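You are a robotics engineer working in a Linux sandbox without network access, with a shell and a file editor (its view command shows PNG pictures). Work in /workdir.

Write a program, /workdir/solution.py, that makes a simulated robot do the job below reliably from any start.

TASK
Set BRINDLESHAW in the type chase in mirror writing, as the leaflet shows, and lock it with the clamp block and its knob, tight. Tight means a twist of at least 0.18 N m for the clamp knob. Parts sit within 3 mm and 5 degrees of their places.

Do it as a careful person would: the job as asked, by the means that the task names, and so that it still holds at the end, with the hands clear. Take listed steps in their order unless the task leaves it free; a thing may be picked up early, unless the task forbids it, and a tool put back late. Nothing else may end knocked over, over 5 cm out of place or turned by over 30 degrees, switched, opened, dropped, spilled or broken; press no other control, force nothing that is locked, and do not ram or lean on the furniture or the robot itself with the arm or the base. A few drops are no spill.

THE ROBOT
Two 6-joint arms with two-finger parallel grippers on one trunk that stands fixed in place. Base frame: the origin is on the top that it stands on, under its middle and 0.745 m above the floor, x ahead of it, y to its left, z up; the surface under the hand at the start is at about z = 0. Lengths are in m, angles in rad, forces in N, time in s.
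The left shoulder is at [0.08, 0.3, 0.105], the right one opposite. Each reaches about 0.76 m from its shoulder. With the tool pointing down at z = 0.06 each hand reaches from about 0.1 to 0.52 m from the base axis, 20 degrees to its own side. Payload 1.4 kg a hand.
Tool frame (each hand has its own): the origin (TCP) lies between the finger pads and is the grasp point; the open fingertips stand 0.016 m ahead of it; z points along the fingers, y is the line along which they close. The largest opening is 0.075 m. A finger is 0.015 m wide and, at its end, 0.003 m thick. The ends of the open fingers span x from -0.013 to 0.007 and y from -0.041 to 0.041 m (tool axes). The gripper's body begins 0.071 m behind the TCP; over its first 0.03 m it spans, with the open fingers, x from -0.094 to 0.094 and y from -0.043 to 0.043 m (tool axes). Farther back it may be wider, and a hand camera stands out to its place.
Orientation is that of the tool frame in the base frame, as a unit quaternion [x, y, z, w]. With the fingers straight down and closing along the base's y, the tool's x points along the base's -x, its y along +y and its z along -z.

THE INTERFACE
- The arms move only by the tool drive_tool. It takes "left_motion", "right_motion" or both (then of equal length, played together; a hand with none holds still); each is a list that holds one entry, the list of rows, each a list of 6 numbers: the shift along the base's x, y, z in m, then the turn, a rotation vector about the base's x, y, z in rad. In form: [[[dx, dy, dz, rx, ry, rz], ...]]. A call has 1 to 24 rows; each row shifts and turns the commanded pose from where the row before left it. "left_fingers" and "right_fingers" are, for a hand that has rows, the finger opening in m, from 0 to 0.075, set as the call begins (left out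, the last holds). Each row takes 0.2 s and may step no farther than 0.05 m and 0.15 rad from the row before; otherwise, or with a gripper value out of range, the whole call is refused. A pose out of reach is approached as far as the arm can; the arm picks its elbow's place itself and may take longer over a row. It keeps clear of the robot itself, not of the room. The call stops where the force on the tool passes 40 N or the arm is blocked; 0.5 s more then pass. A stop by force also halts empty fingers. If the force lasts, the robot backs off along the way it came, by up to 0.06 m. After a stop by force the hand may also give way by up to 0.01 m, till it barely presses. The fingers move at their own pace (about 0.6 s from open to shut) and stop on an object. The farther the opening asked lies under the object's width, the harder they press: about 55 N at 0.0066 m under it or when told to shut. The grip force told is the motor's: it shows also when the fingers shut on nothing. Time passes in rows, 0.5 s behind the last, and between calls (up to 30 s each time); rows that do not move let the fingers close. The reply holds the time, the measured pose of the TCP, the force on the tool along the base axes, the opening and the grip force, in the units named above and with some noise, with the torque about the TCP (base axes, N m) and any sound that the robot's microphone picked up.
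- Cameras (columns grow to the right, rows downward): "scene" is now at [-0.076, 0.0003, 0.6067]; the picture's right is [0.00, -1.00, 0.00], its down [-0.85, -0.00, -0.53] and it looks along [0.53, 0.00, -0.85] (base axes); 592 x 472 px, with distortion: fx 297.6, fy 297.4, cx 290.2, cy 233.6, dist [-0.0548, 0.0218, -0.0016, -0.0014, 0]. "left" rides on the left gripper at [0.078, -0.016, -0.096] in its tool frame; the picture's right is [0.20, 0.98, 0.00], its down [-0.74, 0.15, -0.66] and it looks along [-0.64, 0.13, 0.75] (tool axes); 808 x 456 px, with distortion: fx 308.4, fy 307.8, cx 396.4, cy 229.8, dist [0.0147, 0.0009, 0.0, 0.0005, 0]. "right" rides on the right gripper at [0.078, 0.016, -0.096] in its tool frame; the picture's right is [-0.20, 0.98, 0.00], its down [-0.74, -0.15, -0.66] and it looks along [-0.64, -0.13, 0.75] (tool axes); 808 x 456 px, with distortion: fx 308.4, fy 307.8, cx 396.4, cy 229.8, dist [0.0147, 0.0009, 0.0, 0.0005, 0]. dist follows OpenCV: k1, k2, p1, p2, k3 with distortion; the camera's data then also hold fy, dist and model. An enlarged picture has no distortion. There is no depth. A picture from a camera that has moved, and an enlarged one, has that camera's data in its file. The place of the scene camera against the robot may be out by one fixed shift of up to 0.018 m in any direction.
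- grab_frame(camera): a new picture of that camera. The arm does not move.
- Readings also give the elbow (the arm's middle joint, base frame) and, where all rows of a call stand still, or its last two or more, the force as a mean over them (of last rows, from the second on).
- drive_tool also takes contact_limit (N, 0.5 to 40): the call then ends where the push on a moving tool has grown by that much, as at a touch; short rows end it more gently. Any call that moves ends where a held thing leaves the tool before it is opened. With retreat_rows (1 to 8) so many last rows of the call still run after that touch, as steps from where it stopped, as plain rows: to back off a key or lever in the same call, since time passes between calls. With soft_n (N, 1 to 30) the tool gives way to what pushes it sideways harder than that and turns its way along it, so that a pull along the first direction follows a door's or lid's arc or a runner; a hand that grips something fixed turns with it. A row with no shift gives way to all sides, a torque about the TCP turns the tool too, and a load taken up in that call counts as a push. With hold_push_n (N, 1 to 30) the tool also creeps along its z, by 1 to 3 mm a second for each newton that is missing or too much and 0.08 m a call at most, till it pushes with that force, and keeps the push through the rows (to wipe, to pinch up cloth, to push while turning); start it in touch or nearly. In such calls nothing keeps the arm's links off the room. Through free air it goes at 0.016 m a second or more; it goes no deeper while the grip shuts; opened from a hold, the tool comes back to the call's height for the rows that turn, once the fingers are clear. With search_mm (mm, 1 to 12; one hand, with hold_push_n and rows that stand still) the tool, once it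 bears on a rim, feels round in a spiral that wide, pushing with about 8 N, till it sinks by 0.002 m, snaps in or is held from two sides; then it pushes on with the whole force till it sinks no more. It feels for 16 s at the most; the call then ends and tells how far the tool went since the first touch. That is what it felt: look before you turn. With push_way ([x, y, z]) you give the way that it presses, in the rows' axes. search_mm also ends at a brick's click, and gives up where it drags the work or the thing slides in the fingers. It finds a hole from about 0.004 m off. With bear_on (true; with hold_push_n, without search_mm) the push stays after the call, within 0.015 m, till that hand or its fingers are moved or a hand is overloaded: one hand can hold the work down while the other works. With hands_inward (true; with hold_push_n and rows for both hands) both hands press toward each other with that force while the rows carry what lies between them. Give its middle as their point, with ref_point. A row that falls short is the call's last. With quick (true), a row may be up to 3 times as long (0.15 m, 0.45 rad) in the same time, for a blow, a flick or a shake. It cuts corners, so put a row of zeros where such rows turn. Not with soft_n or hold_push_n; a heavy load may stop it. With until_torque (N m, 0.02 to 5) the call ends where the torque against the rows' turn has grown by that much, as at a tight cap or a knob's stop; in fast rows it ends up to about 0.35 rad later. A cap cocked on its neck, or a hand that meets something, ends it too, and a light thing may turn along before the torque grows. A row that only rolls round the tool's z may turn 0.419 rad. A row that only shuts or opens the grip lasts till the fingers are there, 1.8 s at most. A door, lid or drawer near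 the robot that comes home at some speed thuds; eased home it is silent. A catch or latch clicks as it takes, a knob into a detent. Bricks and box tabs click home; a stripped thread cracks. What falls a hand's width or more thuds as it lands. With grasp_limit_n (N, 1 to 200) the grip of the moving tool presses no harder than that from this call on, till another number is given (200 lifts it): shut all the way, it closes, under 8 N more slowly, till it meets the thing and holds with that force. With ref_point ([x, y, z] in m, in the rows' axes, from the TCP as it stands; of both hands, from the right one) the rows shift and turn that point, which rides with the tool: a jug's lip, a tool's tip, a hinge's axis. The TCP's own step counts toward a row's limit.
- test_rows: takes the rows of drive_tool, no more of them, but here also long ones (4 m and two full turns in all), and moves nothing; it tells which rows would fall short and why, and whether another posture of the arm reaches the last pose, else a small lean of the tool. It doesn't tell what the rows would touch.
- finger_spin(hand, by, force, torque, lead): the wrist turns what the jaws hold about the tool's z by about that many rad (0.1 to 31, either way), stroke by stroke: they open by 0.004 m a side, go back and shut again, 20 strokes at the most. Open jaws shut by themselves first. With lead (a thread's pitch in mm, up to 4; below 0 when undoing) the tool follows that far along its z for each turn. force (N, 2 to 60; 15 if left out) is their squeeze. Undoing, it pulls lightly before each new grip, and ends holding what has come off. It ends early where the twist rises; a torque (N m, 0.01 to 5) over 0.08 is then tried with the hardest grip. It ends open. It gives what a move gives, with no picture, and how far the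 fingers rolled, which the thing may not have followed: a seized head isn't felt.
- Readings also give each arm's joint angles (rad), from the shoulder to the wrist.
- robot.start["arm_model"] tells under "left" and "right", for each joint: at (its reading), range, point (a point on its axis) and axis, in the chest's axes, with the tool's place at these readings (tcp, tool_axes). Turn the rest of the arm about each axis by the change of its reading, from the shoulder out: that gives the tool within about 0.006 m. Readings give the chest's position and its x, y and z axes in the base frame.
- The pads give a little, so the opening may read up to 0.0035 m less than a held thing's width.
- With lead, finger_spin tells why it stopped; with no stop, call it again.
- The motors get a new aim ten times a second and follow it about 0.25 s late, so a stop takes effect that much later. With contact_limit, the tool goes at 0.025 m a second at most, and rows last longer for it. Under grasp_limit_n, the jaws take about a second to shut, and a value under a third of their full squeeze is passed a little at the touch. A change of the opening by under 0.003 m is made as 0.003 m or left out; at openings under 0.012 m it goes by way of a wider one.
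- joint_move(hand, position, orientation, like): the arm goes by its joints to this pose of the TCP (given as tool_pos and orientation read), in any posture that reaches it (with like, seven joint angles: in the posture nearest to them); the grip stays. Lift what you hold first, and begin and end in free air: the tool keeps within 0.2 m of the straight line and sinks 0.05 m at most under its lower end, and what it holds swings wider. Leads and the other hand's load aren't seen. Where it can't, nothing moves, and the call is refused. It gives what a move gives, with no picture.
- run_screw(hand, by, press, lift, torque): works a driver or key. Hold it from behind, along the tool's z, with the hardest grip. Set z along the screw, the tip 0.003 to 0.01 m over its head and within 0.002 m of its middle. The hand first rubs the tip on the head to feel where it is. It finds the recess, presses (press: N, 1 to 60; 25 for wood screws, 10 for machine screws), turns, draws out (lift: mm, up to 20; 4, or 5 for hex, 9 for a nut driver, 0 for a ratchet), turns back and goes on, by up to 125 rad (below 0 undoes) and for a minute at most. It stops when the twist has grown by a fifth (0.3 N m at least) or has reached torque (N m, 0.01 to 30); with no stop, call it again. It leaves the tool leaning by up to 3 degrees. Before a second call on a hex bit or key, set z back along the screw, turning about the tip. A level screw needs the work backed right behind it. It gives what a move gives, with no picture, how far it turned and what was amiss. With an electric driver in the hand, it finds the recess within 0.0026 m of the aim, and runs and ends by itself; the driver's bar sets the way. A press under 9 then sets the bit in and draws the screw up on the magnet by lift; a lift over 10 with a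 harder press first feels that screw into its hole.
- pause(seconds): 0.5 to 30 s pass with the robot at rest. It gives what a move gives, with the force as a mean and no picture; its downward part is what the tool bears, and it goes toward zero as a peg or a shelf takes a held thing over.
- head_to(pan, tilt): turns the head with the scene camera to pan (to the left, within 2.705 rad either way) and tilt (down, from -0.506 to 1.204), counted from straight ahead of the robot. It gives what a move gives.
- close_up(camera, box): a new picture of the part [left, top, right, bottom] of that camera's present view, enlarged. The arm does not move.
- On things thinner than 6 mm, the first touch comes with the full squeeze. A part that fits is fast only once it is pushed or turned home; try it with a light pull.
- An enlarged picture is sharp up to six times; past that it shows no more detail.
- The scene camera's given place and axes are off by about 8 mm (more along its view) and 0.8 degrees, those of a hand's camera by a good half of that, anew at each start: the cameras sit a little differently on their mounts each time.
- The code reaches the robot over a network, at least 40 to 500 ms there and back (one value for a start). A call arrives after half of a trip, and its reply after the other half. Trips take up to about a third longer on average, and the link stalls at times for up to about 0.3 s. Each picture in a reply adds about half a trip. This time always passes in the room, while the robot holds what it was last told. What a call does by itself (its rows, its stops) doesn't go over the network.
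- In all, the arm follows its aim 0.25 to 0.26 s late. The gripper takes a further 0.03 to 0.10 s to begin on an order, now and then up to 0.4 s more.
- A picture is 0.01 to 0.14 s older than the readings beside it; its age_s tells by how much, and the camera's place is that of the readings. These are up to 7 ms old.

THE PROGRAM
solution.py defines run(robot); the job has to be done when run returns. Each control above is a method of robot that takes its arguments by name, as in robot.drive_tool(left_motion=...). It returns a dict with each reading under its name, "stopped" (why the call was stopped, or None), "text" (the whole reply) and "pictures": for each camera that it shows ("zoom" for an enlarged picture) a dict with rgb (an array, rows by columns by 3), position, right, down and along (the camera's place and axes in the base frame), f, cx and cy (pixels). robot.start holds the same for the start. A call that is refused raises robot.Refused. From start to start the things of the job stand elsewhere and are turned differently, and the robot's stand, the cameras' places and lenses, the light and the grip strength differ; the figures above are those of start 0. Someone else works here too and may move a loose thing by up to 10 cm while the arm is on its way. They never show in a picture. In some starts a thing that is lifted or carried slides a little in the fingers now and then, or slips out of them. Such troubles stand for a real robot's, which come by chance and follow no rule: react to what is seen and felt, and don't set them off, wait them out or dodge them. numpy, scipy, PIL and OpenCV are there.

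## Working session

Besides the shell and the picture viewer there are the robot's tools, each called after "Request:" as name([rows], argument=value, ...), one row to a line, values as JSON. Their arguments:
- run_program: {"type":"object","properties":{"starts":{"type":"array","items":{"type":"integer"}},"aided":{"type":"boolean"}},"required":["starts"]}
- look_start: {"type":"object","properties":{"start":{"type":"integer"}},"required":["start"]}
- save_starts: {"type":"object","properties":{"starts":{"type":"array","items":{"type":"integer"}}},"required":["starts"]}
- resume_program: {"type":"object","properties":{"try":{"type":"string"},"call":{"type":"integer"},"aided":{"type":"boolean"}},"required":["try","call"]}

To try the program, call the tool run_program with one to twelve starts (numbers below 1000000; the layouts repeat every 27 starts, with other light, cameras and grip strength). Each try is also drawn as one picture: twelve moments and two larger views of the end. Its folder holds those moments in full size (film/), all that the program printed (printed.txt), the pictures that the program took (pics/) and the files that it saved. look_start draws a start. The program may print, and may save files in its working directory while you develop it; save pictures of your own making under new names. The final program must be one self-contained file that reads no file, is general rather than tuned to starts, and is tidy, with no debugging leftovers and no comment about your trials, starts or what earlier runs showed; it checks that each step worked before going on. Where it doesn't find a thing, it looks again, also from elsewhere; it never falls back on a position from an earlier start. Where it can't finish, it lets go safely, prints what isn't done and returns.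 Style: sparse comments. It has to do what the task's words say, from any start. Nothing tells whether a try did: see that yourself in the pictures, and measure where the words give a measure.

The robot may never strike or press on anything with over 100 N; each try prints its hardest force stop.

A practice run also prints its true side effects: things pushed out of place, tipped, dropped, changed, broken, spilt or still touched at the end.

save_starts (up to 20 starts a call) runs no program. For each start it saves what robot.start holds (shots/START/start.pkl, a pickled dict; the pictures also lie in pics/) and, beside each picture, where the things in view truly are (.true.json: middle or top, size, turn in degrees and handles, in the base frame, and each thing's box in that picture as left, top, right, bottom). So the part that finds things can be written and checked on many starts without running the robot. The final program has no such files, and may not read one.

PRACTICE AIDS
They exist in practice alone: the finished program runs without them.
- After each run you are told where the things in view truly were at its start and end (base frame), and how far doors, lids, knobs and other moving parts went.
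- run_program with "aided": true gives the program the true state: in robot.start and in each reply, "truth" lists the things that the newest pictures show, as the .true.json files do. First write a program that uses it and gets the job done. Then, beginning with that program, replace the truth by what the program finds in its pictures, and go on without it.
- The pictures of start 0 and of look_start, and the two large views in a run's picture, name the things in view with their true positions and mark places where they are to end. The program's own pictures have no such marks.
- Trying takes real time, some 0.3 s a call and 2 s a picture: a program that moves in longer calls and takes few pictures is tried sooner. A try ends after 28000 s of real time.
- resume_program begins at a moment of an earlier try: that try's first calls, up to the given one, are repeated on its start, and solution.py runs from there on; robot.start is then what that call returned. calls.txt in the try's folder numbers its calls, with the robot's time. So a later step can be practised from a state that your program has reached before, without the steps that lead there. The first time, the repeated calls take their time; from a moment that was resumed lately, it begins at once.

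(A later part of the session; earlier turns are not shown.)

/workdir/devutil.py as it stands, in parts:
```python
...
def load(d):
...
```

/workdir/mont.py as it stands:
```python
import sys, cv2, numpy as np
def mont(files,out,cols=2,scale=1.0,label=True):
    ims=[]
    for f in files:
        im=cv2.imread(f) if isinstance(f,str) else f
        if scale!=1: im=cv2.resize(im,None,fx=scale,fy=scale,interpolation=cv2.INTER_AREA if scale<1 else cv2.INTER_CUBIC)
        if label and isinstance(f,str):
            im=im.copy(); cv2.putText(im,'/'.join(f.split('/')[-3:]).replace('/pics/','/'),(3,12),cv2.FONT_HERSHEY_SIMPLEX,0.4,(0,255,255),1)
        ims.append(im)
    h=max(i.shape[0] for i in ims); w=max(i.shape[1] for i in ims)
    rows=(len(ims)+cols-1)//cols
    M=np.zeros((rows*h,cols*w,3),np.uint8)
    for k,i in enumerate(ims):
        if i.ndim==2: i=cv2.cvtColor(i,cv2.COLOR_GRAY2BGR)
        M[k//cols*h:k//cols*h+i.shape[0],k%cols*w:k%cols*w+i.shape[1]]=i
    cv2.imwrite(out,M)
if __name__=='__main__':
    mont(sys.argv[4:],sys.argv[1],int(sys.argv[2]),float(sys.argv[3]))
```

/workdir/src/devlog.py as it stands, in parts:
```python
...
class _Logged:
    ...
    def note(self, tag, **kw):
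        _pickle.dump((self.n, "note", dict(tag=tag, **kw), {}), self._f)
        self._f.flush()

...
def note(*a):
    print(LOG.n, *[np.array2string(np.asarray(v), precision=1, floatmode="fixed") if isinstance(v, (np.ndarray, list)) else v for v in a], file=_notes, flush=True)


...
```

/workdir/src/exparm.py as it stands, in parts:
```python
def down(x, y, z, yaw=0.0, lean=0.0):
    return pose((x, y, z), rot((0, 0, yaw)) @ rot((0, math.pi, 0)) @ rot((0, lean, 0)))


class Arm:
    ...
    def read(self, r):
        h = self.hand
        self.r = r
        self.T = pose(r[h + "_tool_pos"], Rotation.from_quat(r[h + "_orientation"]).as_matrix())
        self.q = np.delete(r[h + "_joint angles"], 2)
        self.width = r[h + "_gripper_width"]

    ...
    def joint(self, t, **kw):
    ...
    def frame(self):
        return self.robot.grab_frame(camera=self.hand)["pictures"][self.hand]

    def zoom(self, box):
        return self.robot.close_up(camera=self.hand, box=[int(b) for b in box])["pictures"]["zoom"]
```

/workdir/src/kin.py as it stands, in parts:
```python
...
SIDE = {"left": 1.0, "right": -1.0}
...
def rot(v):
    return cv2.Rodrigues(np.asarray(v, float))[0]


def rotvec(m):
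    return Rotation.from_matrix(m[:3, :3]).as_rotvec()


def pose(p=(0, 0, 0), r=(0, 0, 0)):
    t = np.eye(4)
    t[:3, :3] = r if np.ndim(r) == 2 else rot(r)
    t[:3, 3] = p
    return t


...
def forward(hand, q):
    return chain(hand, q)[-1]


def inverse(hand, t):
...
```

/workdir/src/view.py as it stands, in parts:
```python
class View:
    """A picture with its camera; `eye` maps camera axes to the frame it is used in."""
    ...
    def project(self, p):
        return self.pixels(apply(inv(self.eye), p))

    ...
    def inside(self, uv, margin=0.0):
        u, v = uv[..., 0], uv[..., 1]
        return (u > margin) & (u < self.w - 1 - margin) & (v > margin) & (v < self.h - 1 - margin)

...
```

```bash
cd /workdir && ls runs/008_start3 | head -30; cat runs/008_start3/notes.txt | cut -c1-150 | head -90
```

```text
calls.txt
film
film.png
fit_0004_B_0.jpg
fit_0006_B_0.jpg
fit_0014_heldB_0.jpg
fit_0017_heldB_0.jpg
fit_0018_chase_0.jpg
fit_0018_chase_1.jpg
fit_0020_heldB_0.jpg
fit_0021_chase_0.jpg
fit_0021_chase_1.jpg
fit_0023_chase_0.jpg
fit_0023_heldB_0.jpg
fit_0025_chase_0.jpg
fit_0025_heldB_0.jpg
fit_0027_chase_0.jpg
fit_0027_heldB_0.jpg
fit_0029_chase_0.jpg
fit_0029_heldB_0.jpg
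fit_0033_chase_0.jpg
fit_0033_chase_1.jpg
fit_0036_R_0.jpg
fit_0038_R_0.jpg
fit_0043_heldR_0.jpg
fit_0046_heldR_0.jpg
fit_0047_chase_0.jpg
fit_0047_chase_1.jpg
fit_0049_heldR_0.jpg
fit_0050_chase_0.jpg
1 lens 0.886136359363428 [ 2.5 -2.2  0.4  0.0  0.5  0.4]
2 lens 0.8967922057196129 [ 3.1  1.1  5.3  0.1  0.7 -0.4]
2 choose B right 3.141592653589793 -0.35
4 sight B 0.12 105 [ 0.6  7.7  2.1  0.8 -0.3  1.1] sd [ 9.9 14.2  6.2  2.8  2.0  3.1]
5 settle [-0.3  0.5 -1.1] [-1.2  6.9 -0.9  0.8 -4.7  0.7]
6 sight B 0.17 108 [ 4.4 -0.5 -3.1  0.0 -1.3 -0.2] sd [ 8.8 13.2  6.1  2.8  2.0  3.1]
7 settle [-0.8 -0.7 -1.2] [-0.9  0.4  4.9 -3.6  2.3 -4.6]
8 settle [-0.9 -0.5  0.5] [-2.7 -8.0  3.8 -0.2 -0.5 -4.4]
9 settle [-0.8  0.2  0.2] [-1.8 -1.0 -0.1  3.3 -3.3 -0.7]
10 settle [0.9 0.1 0.0] [ 2.4  3.8 -2.7 -0.7  2.7  1.4]
11 at grasp [-2.3 -0.4 -5.7  0.1 -0.1 -0.1]
12 gripped 0.0133 1.0 [-0.1  2.9 -5.7  0.6  0.1  0.0]
14 held B 0.17 51 [ 0.5  0.3 -0.0 -0.2  1.8  0.1]
17 held B 0.09 44 [ 0.4  0.1  1.8 -0.1 -1.0  0.1]
18 sight chase 0.81 230 [-5.0  0.4 -3.2 -0.5 -0.7 -0.7] sd [13.8 14.0  7.4  2.3  2.5  3.2]
19 settle [-0.9  1.4  1.8] [ 3.8 -0.8 -5.6  3.8  1.2  0.6]
20 held B 0.29 44 [ 3.7  0.5  4.0  0.1 -5.4 -0.3]
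21 sight chase 0.81 264 [ 0.2  0.5 -0.1  0.2 -0.3  0.1] sd [1.2 1.2 1.0 0.4 0.4 0.4]
21 hover [-3.0  1.2 28.5 -0.2  0.1  0.1] [ 1.0 -0.2  0.6]
22 settle [0.1 0.2 0.9] [ 0.0 -4.8  4.5 -5.1  0.4  0.6]
23 held B 0.26 43 [ 5.6  0.2  2.1  0.1 -2.3 -0.1]
23 sight chase 0.83 81 [ 0.1  0.0 -0.2  0.2 -0.2  0.1] sd [1.0 0.9 0.7 0.3 0.3 0.3]
23 hover2 [-2.6  0.1 27.8 -0.0 -0.1 -0.1] [ 0.0 -0.4  1.6]
25 held B 0.34 37 [-0.8  0.6 -3.5 -0.2  0.7 -0.1]
25 sight chase 0.73 90 [ 0.3  0.4  0.8  0.1  0.3 -0.1] sd [1.1 1.0 0.7 0.3 0.3 0.3]
25 down [-3.2 -0.2  1.2 -0.0 -0.2 -0.0] [1.5 0.4 0.9]
27 held B 0.42 32 [-3.4  0.3 -1.1  0.4  3.1 -0.4]
27 sight chase 0.74 92 [ 0.6 -1.4  0.3  0.1  0.2 -0.2] sd [0.9 0.9 0.6 0.3 0.3 0.3]
27 slid [-2.1  0.0 -0.5 -0.2  0.2  0.0] [-2.0 -2.1  0.0]
29 held B 0.37 33 [-1.8  0.4 -1.9 -0.0  0.3 -0.4]
29 sight chase 0.74 89 [-0.1 -0.1  0.1  0.0  0.2 -0.0] sd [0.9 0.8 0.6 0.2 0.3 0.3]
29 seated [-0.4  0.9 -1.6 -0.2 -0.0  0.0] [0.2 0.4 0.0]
33 sight chase 0.52 360 [ 0.4  0.4  0.1 -0.0 -0.2  0.1] sd [1.3 1.3 0.8 0.3 0.3 0.3]
33 offsets right [-1.0  1.7 -1.8  3.2  0.3 -0.8] [ 0.1  1.1 -1.1  0.5  0.6  1.9] [ 5.0 10.9  8.6  6.8  8.2  8.6]
34 choose R left 0 0
36 sight R 0.78 123 [ -5.9 -10.0  -3.9   0.1   1.5  -1.0] sd [11.3 13.7  8.0  2.6  2.0  3.3]
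37 settle [-0.7  0.0 -1.3] [ 1.2 -2.2  7.7 -6.8  2.2  1.3]
38 sight R 0.75 114 [ 0.2 -0.5 -0.8 -0.5  0.3  0.0] sd [1.2 1.3 0.9 0.4 0.3 0.4]
39 settle [ 0.0  0.5 -0.1] [-2.7  1.0 -0.6  1.3 -3.0  2.9]
40 at grasp [-0.3  0.8 -0.4 -0.1  0.1 -0.2]
41 gripped 0.02 54.3 [ 0.4  0.9 -0.2  0.2  0.1  0.0]
43 held R 0.63 87 [-0.3  0.1 -1.2  0.4  0.6 -0.2]
46 held R 0.66 85 [ 0.3  0.2  0.5  0.1 -0.0 -0.2]
47 sight chase 0.47 461 [ 4.2 -6.7  2.0 -1.2  0.1  0.4] sd [2.2 2.5 1.4 0.5 0.5 0.8]
48 settle [-0.9 -0.2 -1.6] [ 0.9  7.4 -4.0  6.0 -3.4 -2.7]
49 held R 0.64 84 [-0.1  0.0 -0.2  0.1 -0.2 -0.2]
50 sight chase 0.4 462 [-5.4 -6.3  2.6 -0.7  0.7  0.3] sd [2.2 2.4 1.4 0.5 0.5 0.8]
50 hover [-4.1  0.6 25.2  0.6  0.0 -0.4] [0.5 0.8 0.8]
51 settle [-0.8  0.3 -0.3] [ 0.5  3.1 -3.3  5.7 -1.8  3.6]
52 settle [-0.2  0.8 -0.3] [-1.8 -3.0  4.9 -2.7 -1.9 -0.7]
53 settle [-0.1 -0.0 -2.0] [ 1.5  7.6 -1.3 -0.1  2.7  4.5]
54 held R 0.59 82 [-0.2 -0.2 -0.4 -0.3 -0.2  0.1]
54 sight chase 0.37 204 [-2.6 -6.4  3.3 -0.6  1.1  0.3] sd [2.2 2.4 1.4 0.5 0.5 0.8]
54 hover2 [-3.2  0.0 24.5  0.1 -0.4  0.2] [ 0.7 -0.2  0.0]
56 held R 0.56 62 [-0.7 -0.0  0.4 -0.1  2.3  0.3]
56 sight chase 0.31 191 [-0.6 -6.2  2.6 -0.6  1.2  0.4] sd [2.1 2.3 1.4 0.6 0.5 0.8]
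56 down [-3.9 -0.5 10.3 -0.1  2.3  0.2] [-0.2 -1.4  7.4]
58 held R 0.56 61 [-0.1 -0.0  0.1 -0.1  0.4  0.2]
58 sight chase 0.32 193 [ 1.4 -6.0  2.3 -0.7  0.9  0.4] sd [2.1 2.3 1.4 0.6 0.5 0.8]
58 slid [-2.5 -0.9 10.8 -0.3  0.6  0.0] [-0.9 -2.1  8.4]
60 held R 0.56 60 [-0.2 -0.0 -0.1 -0.1  0.3  0.1]
60 sight chase 0.32 192 [ 1.9 -6.0  2.3 -0.7  1.0  0.5] sd [2.1 2.3 1.4 0.6 0.5 0.8]
60 seated [-1.8 -1.0 10.6 -0.5  0.2 -0.1] [-0.6 -2.6  9.9]
64 sight chase 0.32 736 [-1.5 -6.2  2.4 -0.9  0.4  0.5] sd [2.2 2.4 1.4 0.6 0.5 0.8]
64 offsets left [-0.8  1.6 -1.7  2.4 -0.7  0.8] [ 0.1 -4.2 -1.1 -1.0  1.5 -2.7] [5.0 9.1 8.6 7.3 8.5 7.1]
66 choose I left 0 0
68 sight I 0.77 91 [-4.4 -1.2  1.0 -0.3  0.5  0.5] sd [2.1 2.5 1.3 0.6 0.5 0.8]
69 settle [0.6 0.7 0.3] [ 0.5  0.8 -2.2 -1.0  2.1 -4.0]
70 sight I 0.71 91 [ 0.5 -0.4 -0.5 -0.0  0.2 -0.2] sd [1.0 1.1 0.7 0.3 0.3 0.4]
71 settle [-0.3  0.2 -0.3] [ 1.4 -5.5  6.7 -7.0  3.3 -1.2]
72 at grasp [ 0.5  0.5 -0.7  0.0  0.1  0.1]
73 gripped 0.0196 55.1 [-0.6  1.0  0.2  0.1  0.1  0.1]
75 held I 0.76 63 [-1.6 -0.1 -1.1  0.3  0.1  0.2]
78 held I 0.69 60 [ 0.8  0.4  1.2  0.6  0.3 -0.2]
79 sight chase 0.36 602 [ 1.2 -7.1  1.7 -1.1  0.4  0.4] sd [2.0 2.2 1.2 0.5 0.4 0.7]
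80 settle [0.1 1.1 2.8] [-0.5 -7.9 -0.5  4.6  3.1  4.5]
81 held I 0.69 59 [ 0.4 -0.0  0.5 -0.2 -0.2  0.1]
82 sight chase 0.31 584 [ 1.3 -7.0  1.1 -0.9  0.4  0.4] sd [2.0 2.1 1.2 0.5 0.4 0.7]
82 hover [-1.8  0.7 30.3 -0.4 -0.4  0.4] [1.4 0.3 2.0]
83 settle [ 0.9 -0.9  3.0] [-0.8 -4.4 -6.3  3.5 -0.2 -1.6]
84 settle [ 1.4 -0.6  2.7] [ 0.7 -3.7 -5.0  1.8  6.2 -2.2]
85 settle [-2.1  0.4 -4.1] [  1.9   0.9  14.6 -12.6  -5.4   5.2]
86 settle [ 0.1 -0.5  3.0] [ 2.7 -6.7 -2.5  2.9  4.4 -0.2]
87 held I 0.67 60 [-0.2 -0.1 -0.4 -0.1 -0.1 -0.0]
87 sight chase 0.29 196 [ 0.2 -6.8  1.7 -0.8  0.8  0.2] sd [2.0 2.1 1.2 0.5 0.4 0.7]
87 hover2 [-3.3 -0.6 29.6 -0.5 -0.4 -0.2] [ 0.8 -1.0  4.5]
89 held I 0.7 61 [-0.3 -0.0 -0.5 -0.1 -0.3 -0.2]
89 sight chase 0.31 228 [-4.9 -7.2  0.8 -0.8  1.2  0.5] sd [2.0 2.1 1.2 0.5 0.4 0.7]
89 down [-2.2 -1.3 26.8 -1.8 -0.9 -0.1] [-3.1 -0.7 17.7]
91 held I 0.69 61 [-0.0 -0.0 -0.1 -0.0 -0.1  0.0]
```

```bash
cd /workdir && python3 mont.py v/a.png 2 1 runs/008_start3/fit_{0004_B_0,0038_R_0,0043_heldR_0,0047_chase_0,0047_chase_1,0075_heldI_0}.jpg
```

```text
(no output)
```

View /workdir/v/a.png

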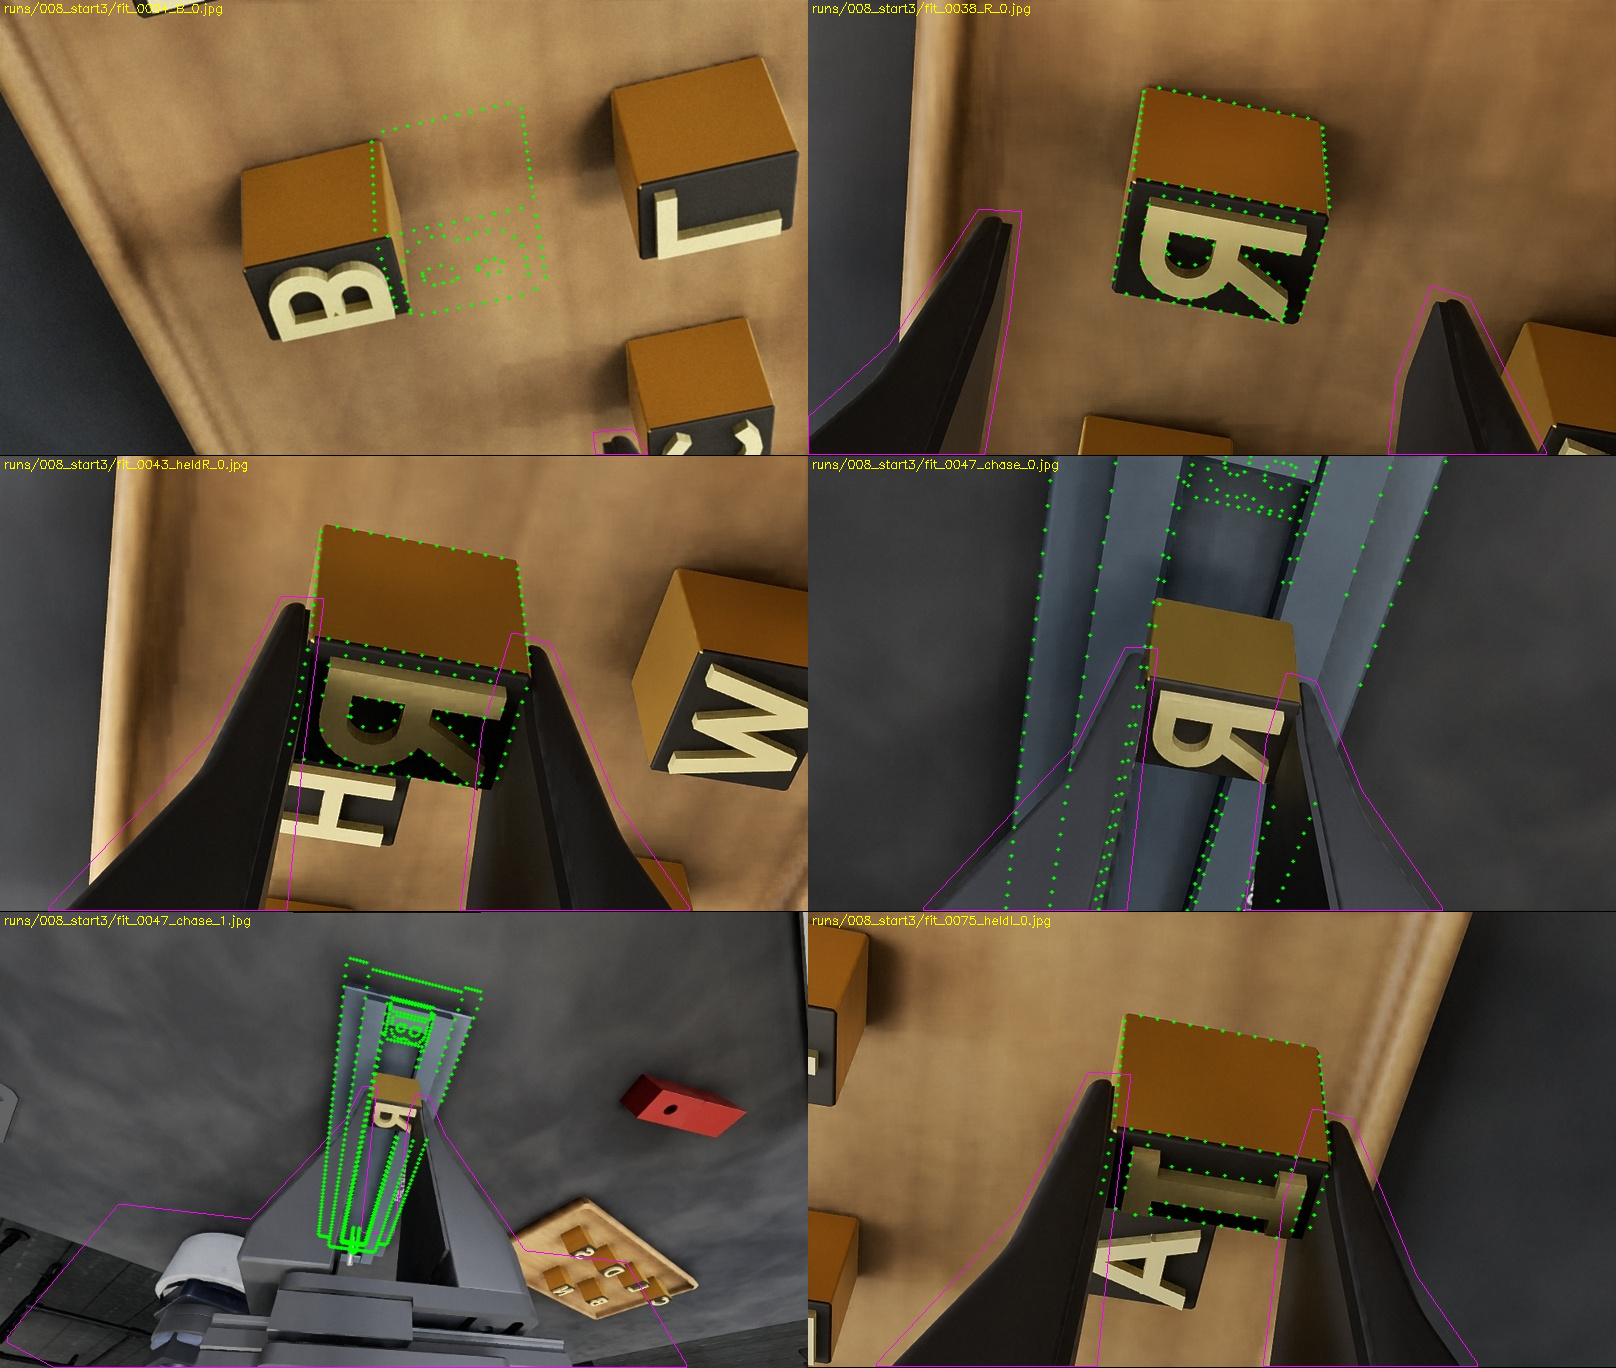

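```bash
cd /workdir && cat > src/e6.py <<'EOF'


def run(robot):
    rng = np.random.default_rng(1)
    arms = [Arm(robot, h) for h in SIDE]
    def both(qs, **kw):
        args = {}
        for A in arms:
            rows = []
            for q in qs:
                t = forward(A.hand, q)
                rows.append([float(v) for v in np.r_[t[:3, 3] - A.cmd[:3, 3], rotvec(t[:3, :3] @ A.cmd[:3, :3].T)]]); A.cmd = t
            args[A.hand + "_motion"] = [rows]
        r = robot.drive_tool(**args, **kw)
        for A in arms: A.read(r)
    q0 = inverse("left", down(0.30, 0.15, 0.12, 0.3))
    for A in arms: A.joint(forward(A.hand, q0))
    band = np.array([0.005, 0.0105, 0.009, 0.007, 0.008, 0.008])
    D = np.array([1, 1, 1, -1, 1, 1])
    styles = {
        "step20": lambda q: [q - D * (0.02 + 2 * band)] * 3 + [q] * 2,
        "step40": lambda q: [q - D * (0.02 + band), q - D * (0.04 + 2 * band), q - D * (0.04 + 2 * band), q - D * (0.04 + 2 * band)] + [q] * 2,
        "ramp3": lambda q: [q - D * (0.02 + band)] + [q - D * (0.04 + 2 * band)] * 2 + [q - D * 0.04 * s for s in (0.67, 0.33, 0, 0)],
        "ramp8": lambda q: [q - D * (0.02 + band)] + [q - D * (0.04 + 2 * band)] * 2 + [q - D * 0.04 * s for s in np.linspace(1, 0, 9)] + [q],
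        "dith1": lambda q: [q + D * band * a * (-1) ** k for k, a in enumerate(np.linspace(3.5, 1.0, 20))] + [q],
        "dith2": lambda q: [q + D * band * a * (-1) ** (k // 2) for k, a in enumerate(np.linspace(2.4, 0.9, 22))] + [q],
        "const1": lambda q: [q + D * band * 2.6 * (-1) ** k for k in range(9)] + [q],
        "alt": lambda q: [q + np.array([1, 1, -1, 1, 1, 1]) * band * a * (-1) ** k for k, a in enumerate(np.linspace(3.5, 1.0, 20))] + [q],
    }
    for name, f in styles.items():
        LOG.note(name)
        for k in range(12):
            both(f(q0 + rng.uniform(-0.012, 0.012, 6)))
    LOG.note("end")
EOF
cat src/kin.py src/exparm.py src/e6.py src/devlog.py > solution.py
cat > an8.py <<'EOF'
exec(open('calib0.py').read())
def toolpose(r,h): return pose(r[h+"_tool_pos"], Rotation.from_quat(r[h+"_orientation"]).as_matrix())
A={}
for run in sys.argv[1:]:
  L=load(run)
  for hand in SIDE:
    cmd=toolpose(L[0][3],hand); D={}; tag=None
    for n,name,args,r in L:
        if name=='note': tag=args['tag']; continue
        if name=='drive_tool' and hand+'_motion' in args:
            for row in args[hand+'_motion'][0]:
                cmd=pose(cmd[:3,3]+row[:3],rot(row[3:])@cmd[:3,:3])
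        if tag and 't' in r:
            q=inverse(hand,cmd); e=rot((0,0,SIDE[hand]*q[0]))@(r[hand+'_tool_pos']-cmd[:3,3])
            D.setdefault(tag,[]).append(np.r_[inverse(hand,toolpose(r,hand))-q,e]*1e3)
    for t in D: A.setdefault(t,[]).append(np.array(D[t]))
for t in A:
    print(f'{t:8s} sd',np.round(np.sqrt(np.mean([a.var(0,ddof=1) for a in A[t]],0)),2),'mean',np.round(np.mean([a.mean(0) for a in A[t]],0),1))
EOF
```

```text
(no output)
```

Request:
run_program(starts=[3,17], aided=true)

```text
start 3: the program ran to its end; ended at 327 s after 98 calls; force stops 0; side effects: none; picture: runs/009_start3/film.png
truly, at the start (base frame, m): type chase middle [0.226, -0.002, 0.02], turned 34.0 degrees; letter b type middle [0.263, -0.308, 0.016], turned -82.0 degrees; letter r type middle [0.408, 0.223, 0.016], turned -91.0 degrees; letter i type middle [0.355, 0.299, 0.016], turned -91.0 degrees; letter n type middle [0.256, -0.259, 0.016], turned -82.0 degrees; letter d type middle [0.31, -0.251, 0.016], turned -82.0 degrees; letter l type middle [0.317, -0.301, 0.016], turned -82.0 degrees; letter e type middle [0.411, 0.373, 0.016], turned -91.0 degrees; letter s type middle [0.303, -0.202, 0.016], turned -82.0 degrees; letter h type middle [0.409, 0.273, 0.016], turned -91.0 degrees; letter a type middle [0.356, 0.349, 0.016], turned -91.0 degrees; letter w type middle [0.355, 0.249, 0.016], turned -91.0 degrees; clamp block middle [0.413, -0.1, 0.011], turned -58.0 degrees; clamp knob middle [-0.005, -0.146, 0.009], turned 95.0 degrees; letter t type middle [0.41, 0.323, 0.016], turned -91.0 degrees; left type tray middle [0.382, 0.299, 0.006], turned -91.0 degrees
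truly, at the end (base frame, m): type chase middle [0.226, -0.002, 0.02], turned 34.0 degrees; letter b type middle [0.263, -0.308, 0.016], turned -82.0 degrees; letter r type middle [0.408, 0.223, 0.016], turned -91.0 degrees; letter i type middle [0.355, 0.299, 0.016], turned -91.0 degrees; letter n type middle [0.256, -0.259, 0.016], turned -82.0 degrees; letter d type middle [0.31, -0.251, 0.016], turned -82.0 degrees; letter l type middle [0.317, -0.301, 0.016], turned -82.0 degrees; letter e type middle [0.411, 0.373, 0.016], turned -91.0 degrees; letter s type middle [0.303, -0.202, 0.016], turned -82.0 degrees; letter h type middle [0.409, 0.273, 0.016], turned -91.0 degrees; letter a type middle [0.356, 0.349, 0.016], turned -91.0 degrees; letter w type middle [0.355, 0.249, 0.016], turned -91.0 degrees; clamp block middle [0.413, -0.1, 0.011], turned -58.0 degrees; clamp knob middle [-0.005, -0.146, 0.009], turned 95.0 degrees; right type tray middle [0.287, -0.28, 0.006], turned -82.0 degrees; left type tray middle [0.382, 0.299, 0.006], turned -91.0 degrees
real seconds 114 cpu 2 calls 98

start 17: the program ran to its end; ended at 332 s after 98 calls; force stops 0; side effects: none; picture: runs/009_start17/film.png
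truly, at the start (base frame, m): type chase middle [0.216, -0.021, 0.02], turned 109.0 degrees; letter b type middle [0.222, -0.314, 0.016], turned -99.0 degrees; letter r type middle [0.371, 0.262, 0.016], turned -74.0 degrees; letter i type middle [0.299, 0.32, 0.016], turned -74.0 degrees; letter n type middle [0.23, -0.265, 0.016], turned -99.0 degrees; letter d type middle [0.283, -0.274, 0.016], turned -99.0 degrees; letter l type middle [0.275, -0.323, 0.016], turned -99.0 degrees; letter e type middle [0.331, 0.407, 0.016], turned -74.0 degrees; letter s type middle [0.291, -0.224, 0.016], turned -99.0 degrees; letter h type middle [0.358, 0.31, 0.016], turned -74.0 degrees; letter a type middle [0.286, 0.368, 0.016], turned -74.0 degrees; letter w type middle [0.313, 0.272, 0.016], turned -74.0 degrees; clamp block middle [0.288, 0.149, 0.011], turned -152.0 degrees; clamp knob middle [0.414, -0.05, 0.009], turned 1.0 degrees; letter t type middle [0.345, 0.359, 0.016], turned -74.0 degrees; left type tray middle [0.325, 0.327, 0.006], turned -74.0 degrees
truly, at the end (base frame, m): type chase middle [0.216, -0.021, 0.02], turned 109.0 degrees; letter b type middle [0.222, -0.314, 0.016], turned -99.0 degrees; letter r type middle [0.371, 0.262, 0.016], turned -74.0 degrees; letter i type middle [0.299, 0.32, 0.016], turned -74.0 degrees; letter n type middle [0.23, -0.265, 0.016], turned -99.0 degrees; letter d type middle [0.283, -0.274, 0.016], turned -99.0 degrees; letter l type middle [0.275, -0.323, 0.016], turned -99.0 degrees; letter e type middle [0.331, 0.407, 0.016], turned -74.0 degrees; letter s type middle [0.291, -0.224, 0.016], turned -99.0 degrees; letter h type middle [0.358, 0.31, 0.016], turned -74.0 degrees; letter a type middle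 [0.286, 0.368, 0.016], turned -74.0 degrees; letter w type middle [0.313, 0.272, 0.016], turned -74.0 degrees; clamp block middle [0.288, 0.149, 0.011], turned -152.0 degrees; clamp knob middle [0.414, -0.05, 0.009], turned 1.0 degrees; right type tray middle [0.253, -0.294, 0.006], turned -99.0 degrees; left type tray middle [0.325, 0.327, 0.006], turned -74.0 degrees
real seconds 113 cpu 2 calls 98
```

```bash
cd /workdir && python3 an8.py runs/009_*
```

```text
step20   sd [2.14 3.6  5.43 3.49 1.68 2.75 0.73 0.6  0.82] mean [ -5.6 -14.7  -4.1   3.3  -5.6  -6.1  -0.1   0.1   5. ]
step40   sd [2.04 3.37 4.8  3.65 1.66 2.75 0.73 0.55 0.86] mean [ -4.5 -13.8  -3.1   2.9  -5.8  -5.6  -0.2  -0.1   4.6]
ramp3    sd [1.85 3.24 3.66 2.74 2.26 2.98 0.56 0.44 0.57] mean [-4.2 -8.6 -7.3  5.9 -6.2 -6.5  0.1 -0.2  4.2]
ramp8    sd [2.   2.84 3.74 3.18 2.14 3.02 0.4  0.44 0.85] mean [ -5.1  -9.4 -11.2   8.4  -7.4  -8.9   0.4  -0.    5.4]
dith1    sd [1.53 2.17 3.08 2.23 1.63 2.09 0.54 0.43 0.42] mean [-0.2 -0.2 -6.6  7.6  1.1 -1.3 -0.3 -0.1  1.7]
dith2    sd [1.92 2.29 2.72 2.08 1.54 2.23 0.6  0.56 0.59] mean [ 1.2 -0.2 -6.1  7.4  3.5 -0.1 -0.3 -0.1  1.5]
const1   sd [2.12 2.78 3.35 2.07 1.94 2.39 0.6  0.58 0.62] mean [ 3.3  1.3  0.5  5.5  7.9  4.4 -1.4 -0.  -0.5]
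alt      sd [1.45 1.98 2.45 2.27 1.79 2.46 0.68 0.45 0.35] mean [ 3.1 -6.3 -0.9  7.2  4.2  0.4 -1.7 -0.   1.9]
```

```bash
cd /workdir && cat > src/e7.py <<'EOF'


def perch(hand, heading, radius=0.19, z=0.17, lean=0.0):
    a = SIDE[hand] * heading
    return down(0.06 + radius * math.cos(a), 0.3 * SIDE[hand] + radius * math.sin(a), z, a, lean)


def zoom_at(robot, cam, pic, p, size):
    v = View(pic)
    c = v.project(np.array(p, float))
    if not v.inside(c, 10):
        return False
    half = np.clip(size * v.f[0] / np.linalg.norm(p - v.eye[:3, 3]), v.w / 12, v.w / 2 - 1)
    half = np.array([half, half * v.h / v.w])
    m = np.clip(c, half, (v.w, v.h) - half)
    robot.close_up(camera=cam, box=[int(b) for b in np.r_[m - half, m + half]])
    return True


def run(robot):
    arms = {h: Arm(robot, h) for h in SIDE}
    for h, A in arms.items():
        LOG.note("finger"); A.zoom((270, 130, 530, 280))
    for pan in (0.8, -0.8):
        robot.head_to(pan=pan, tilt=1.05); LOG.note("first"); robot.grab_frame(camera="scene")
    for h, A in arms.items():
        A.joint(perch(h, -A.q[0])); A.joint(perch(h, 0.0))
    done = set()
    for pan in (-0.8, 0, 0.8):
        robot.head_to(pan=pan, tilt=1.05); LOG.note("parked"); pic = robot.grab_frame(camera="scene")["pictures"]["scene"]
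        for n in ("type chase", "clamp block", "clamp knob", "left type tray", "right type tray"):
            if n in LOG.truth and n not in done:
                p = np.array(LOG.truth[n]["centre"])
                if abs(math.atan2(p[1], p[0] + 0.076) - pan) < 0.41 or abs(pan) > 0 and math.atan2(p[1], p[0] + 0.076) / pan > 1:
                    LOG.note("zoom", name=n)
                    if zoom_at(robot, "scene", pic, p, 0.17 if "clamp" not in n else 0.08): done.add(n)
    for h, A in arms.items():
        done = set()
        for heading in (-0.8, 0.8):
            A.joint(perch(h, heading)); LOG.note("perch"); pic = A.frame()
            for n in ("type chase", "clamp block", "clamp knob", "left type tray", "right type tray"):
                if n in LOG.truth and n not in done:
                    p = np.array(LOG.truth[n]["centre"])
                    d = p[:2] - (0.06, 0.3 * SIDE[h])
                    if np.linalg.norm(d) < 0.42 and abs(math.atan2(d[1], d[0]) * SIDE[h] - heading) < 0.8:
                        LOG.note("zoom", name=n)
                        if zoom_at(robot, h, pic, p, 0.2 if "clamp" not in n else 0.1): done.add(n)
        A.joint(perch(h, 0.0))
EOF
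cat src/kin.py src/view.py src/exparm.py src/e7.py src/devlog.py > solution.py
python3 - <<'EOF'
exec(open('/workdir/src/kin.py').read()+open('/workdir/src/exparm.py').read()+open('/workdir/src/e7.py').read())
print(inverse('left',perch('left',0.8)),inverse('right',perch('right',0.8)))
EOF
```

```text
[-8.00000000e-01 -1.30560347e-01  1.76844920e+00  1.50370380e+00
  1.57079633e+00  2.37266145e-17] [-8.00000000e-01 -1.30560347e-01  1.76844920e+00  1.50370380e+00
  1.57079633e+00  2.37266145e-17]
```

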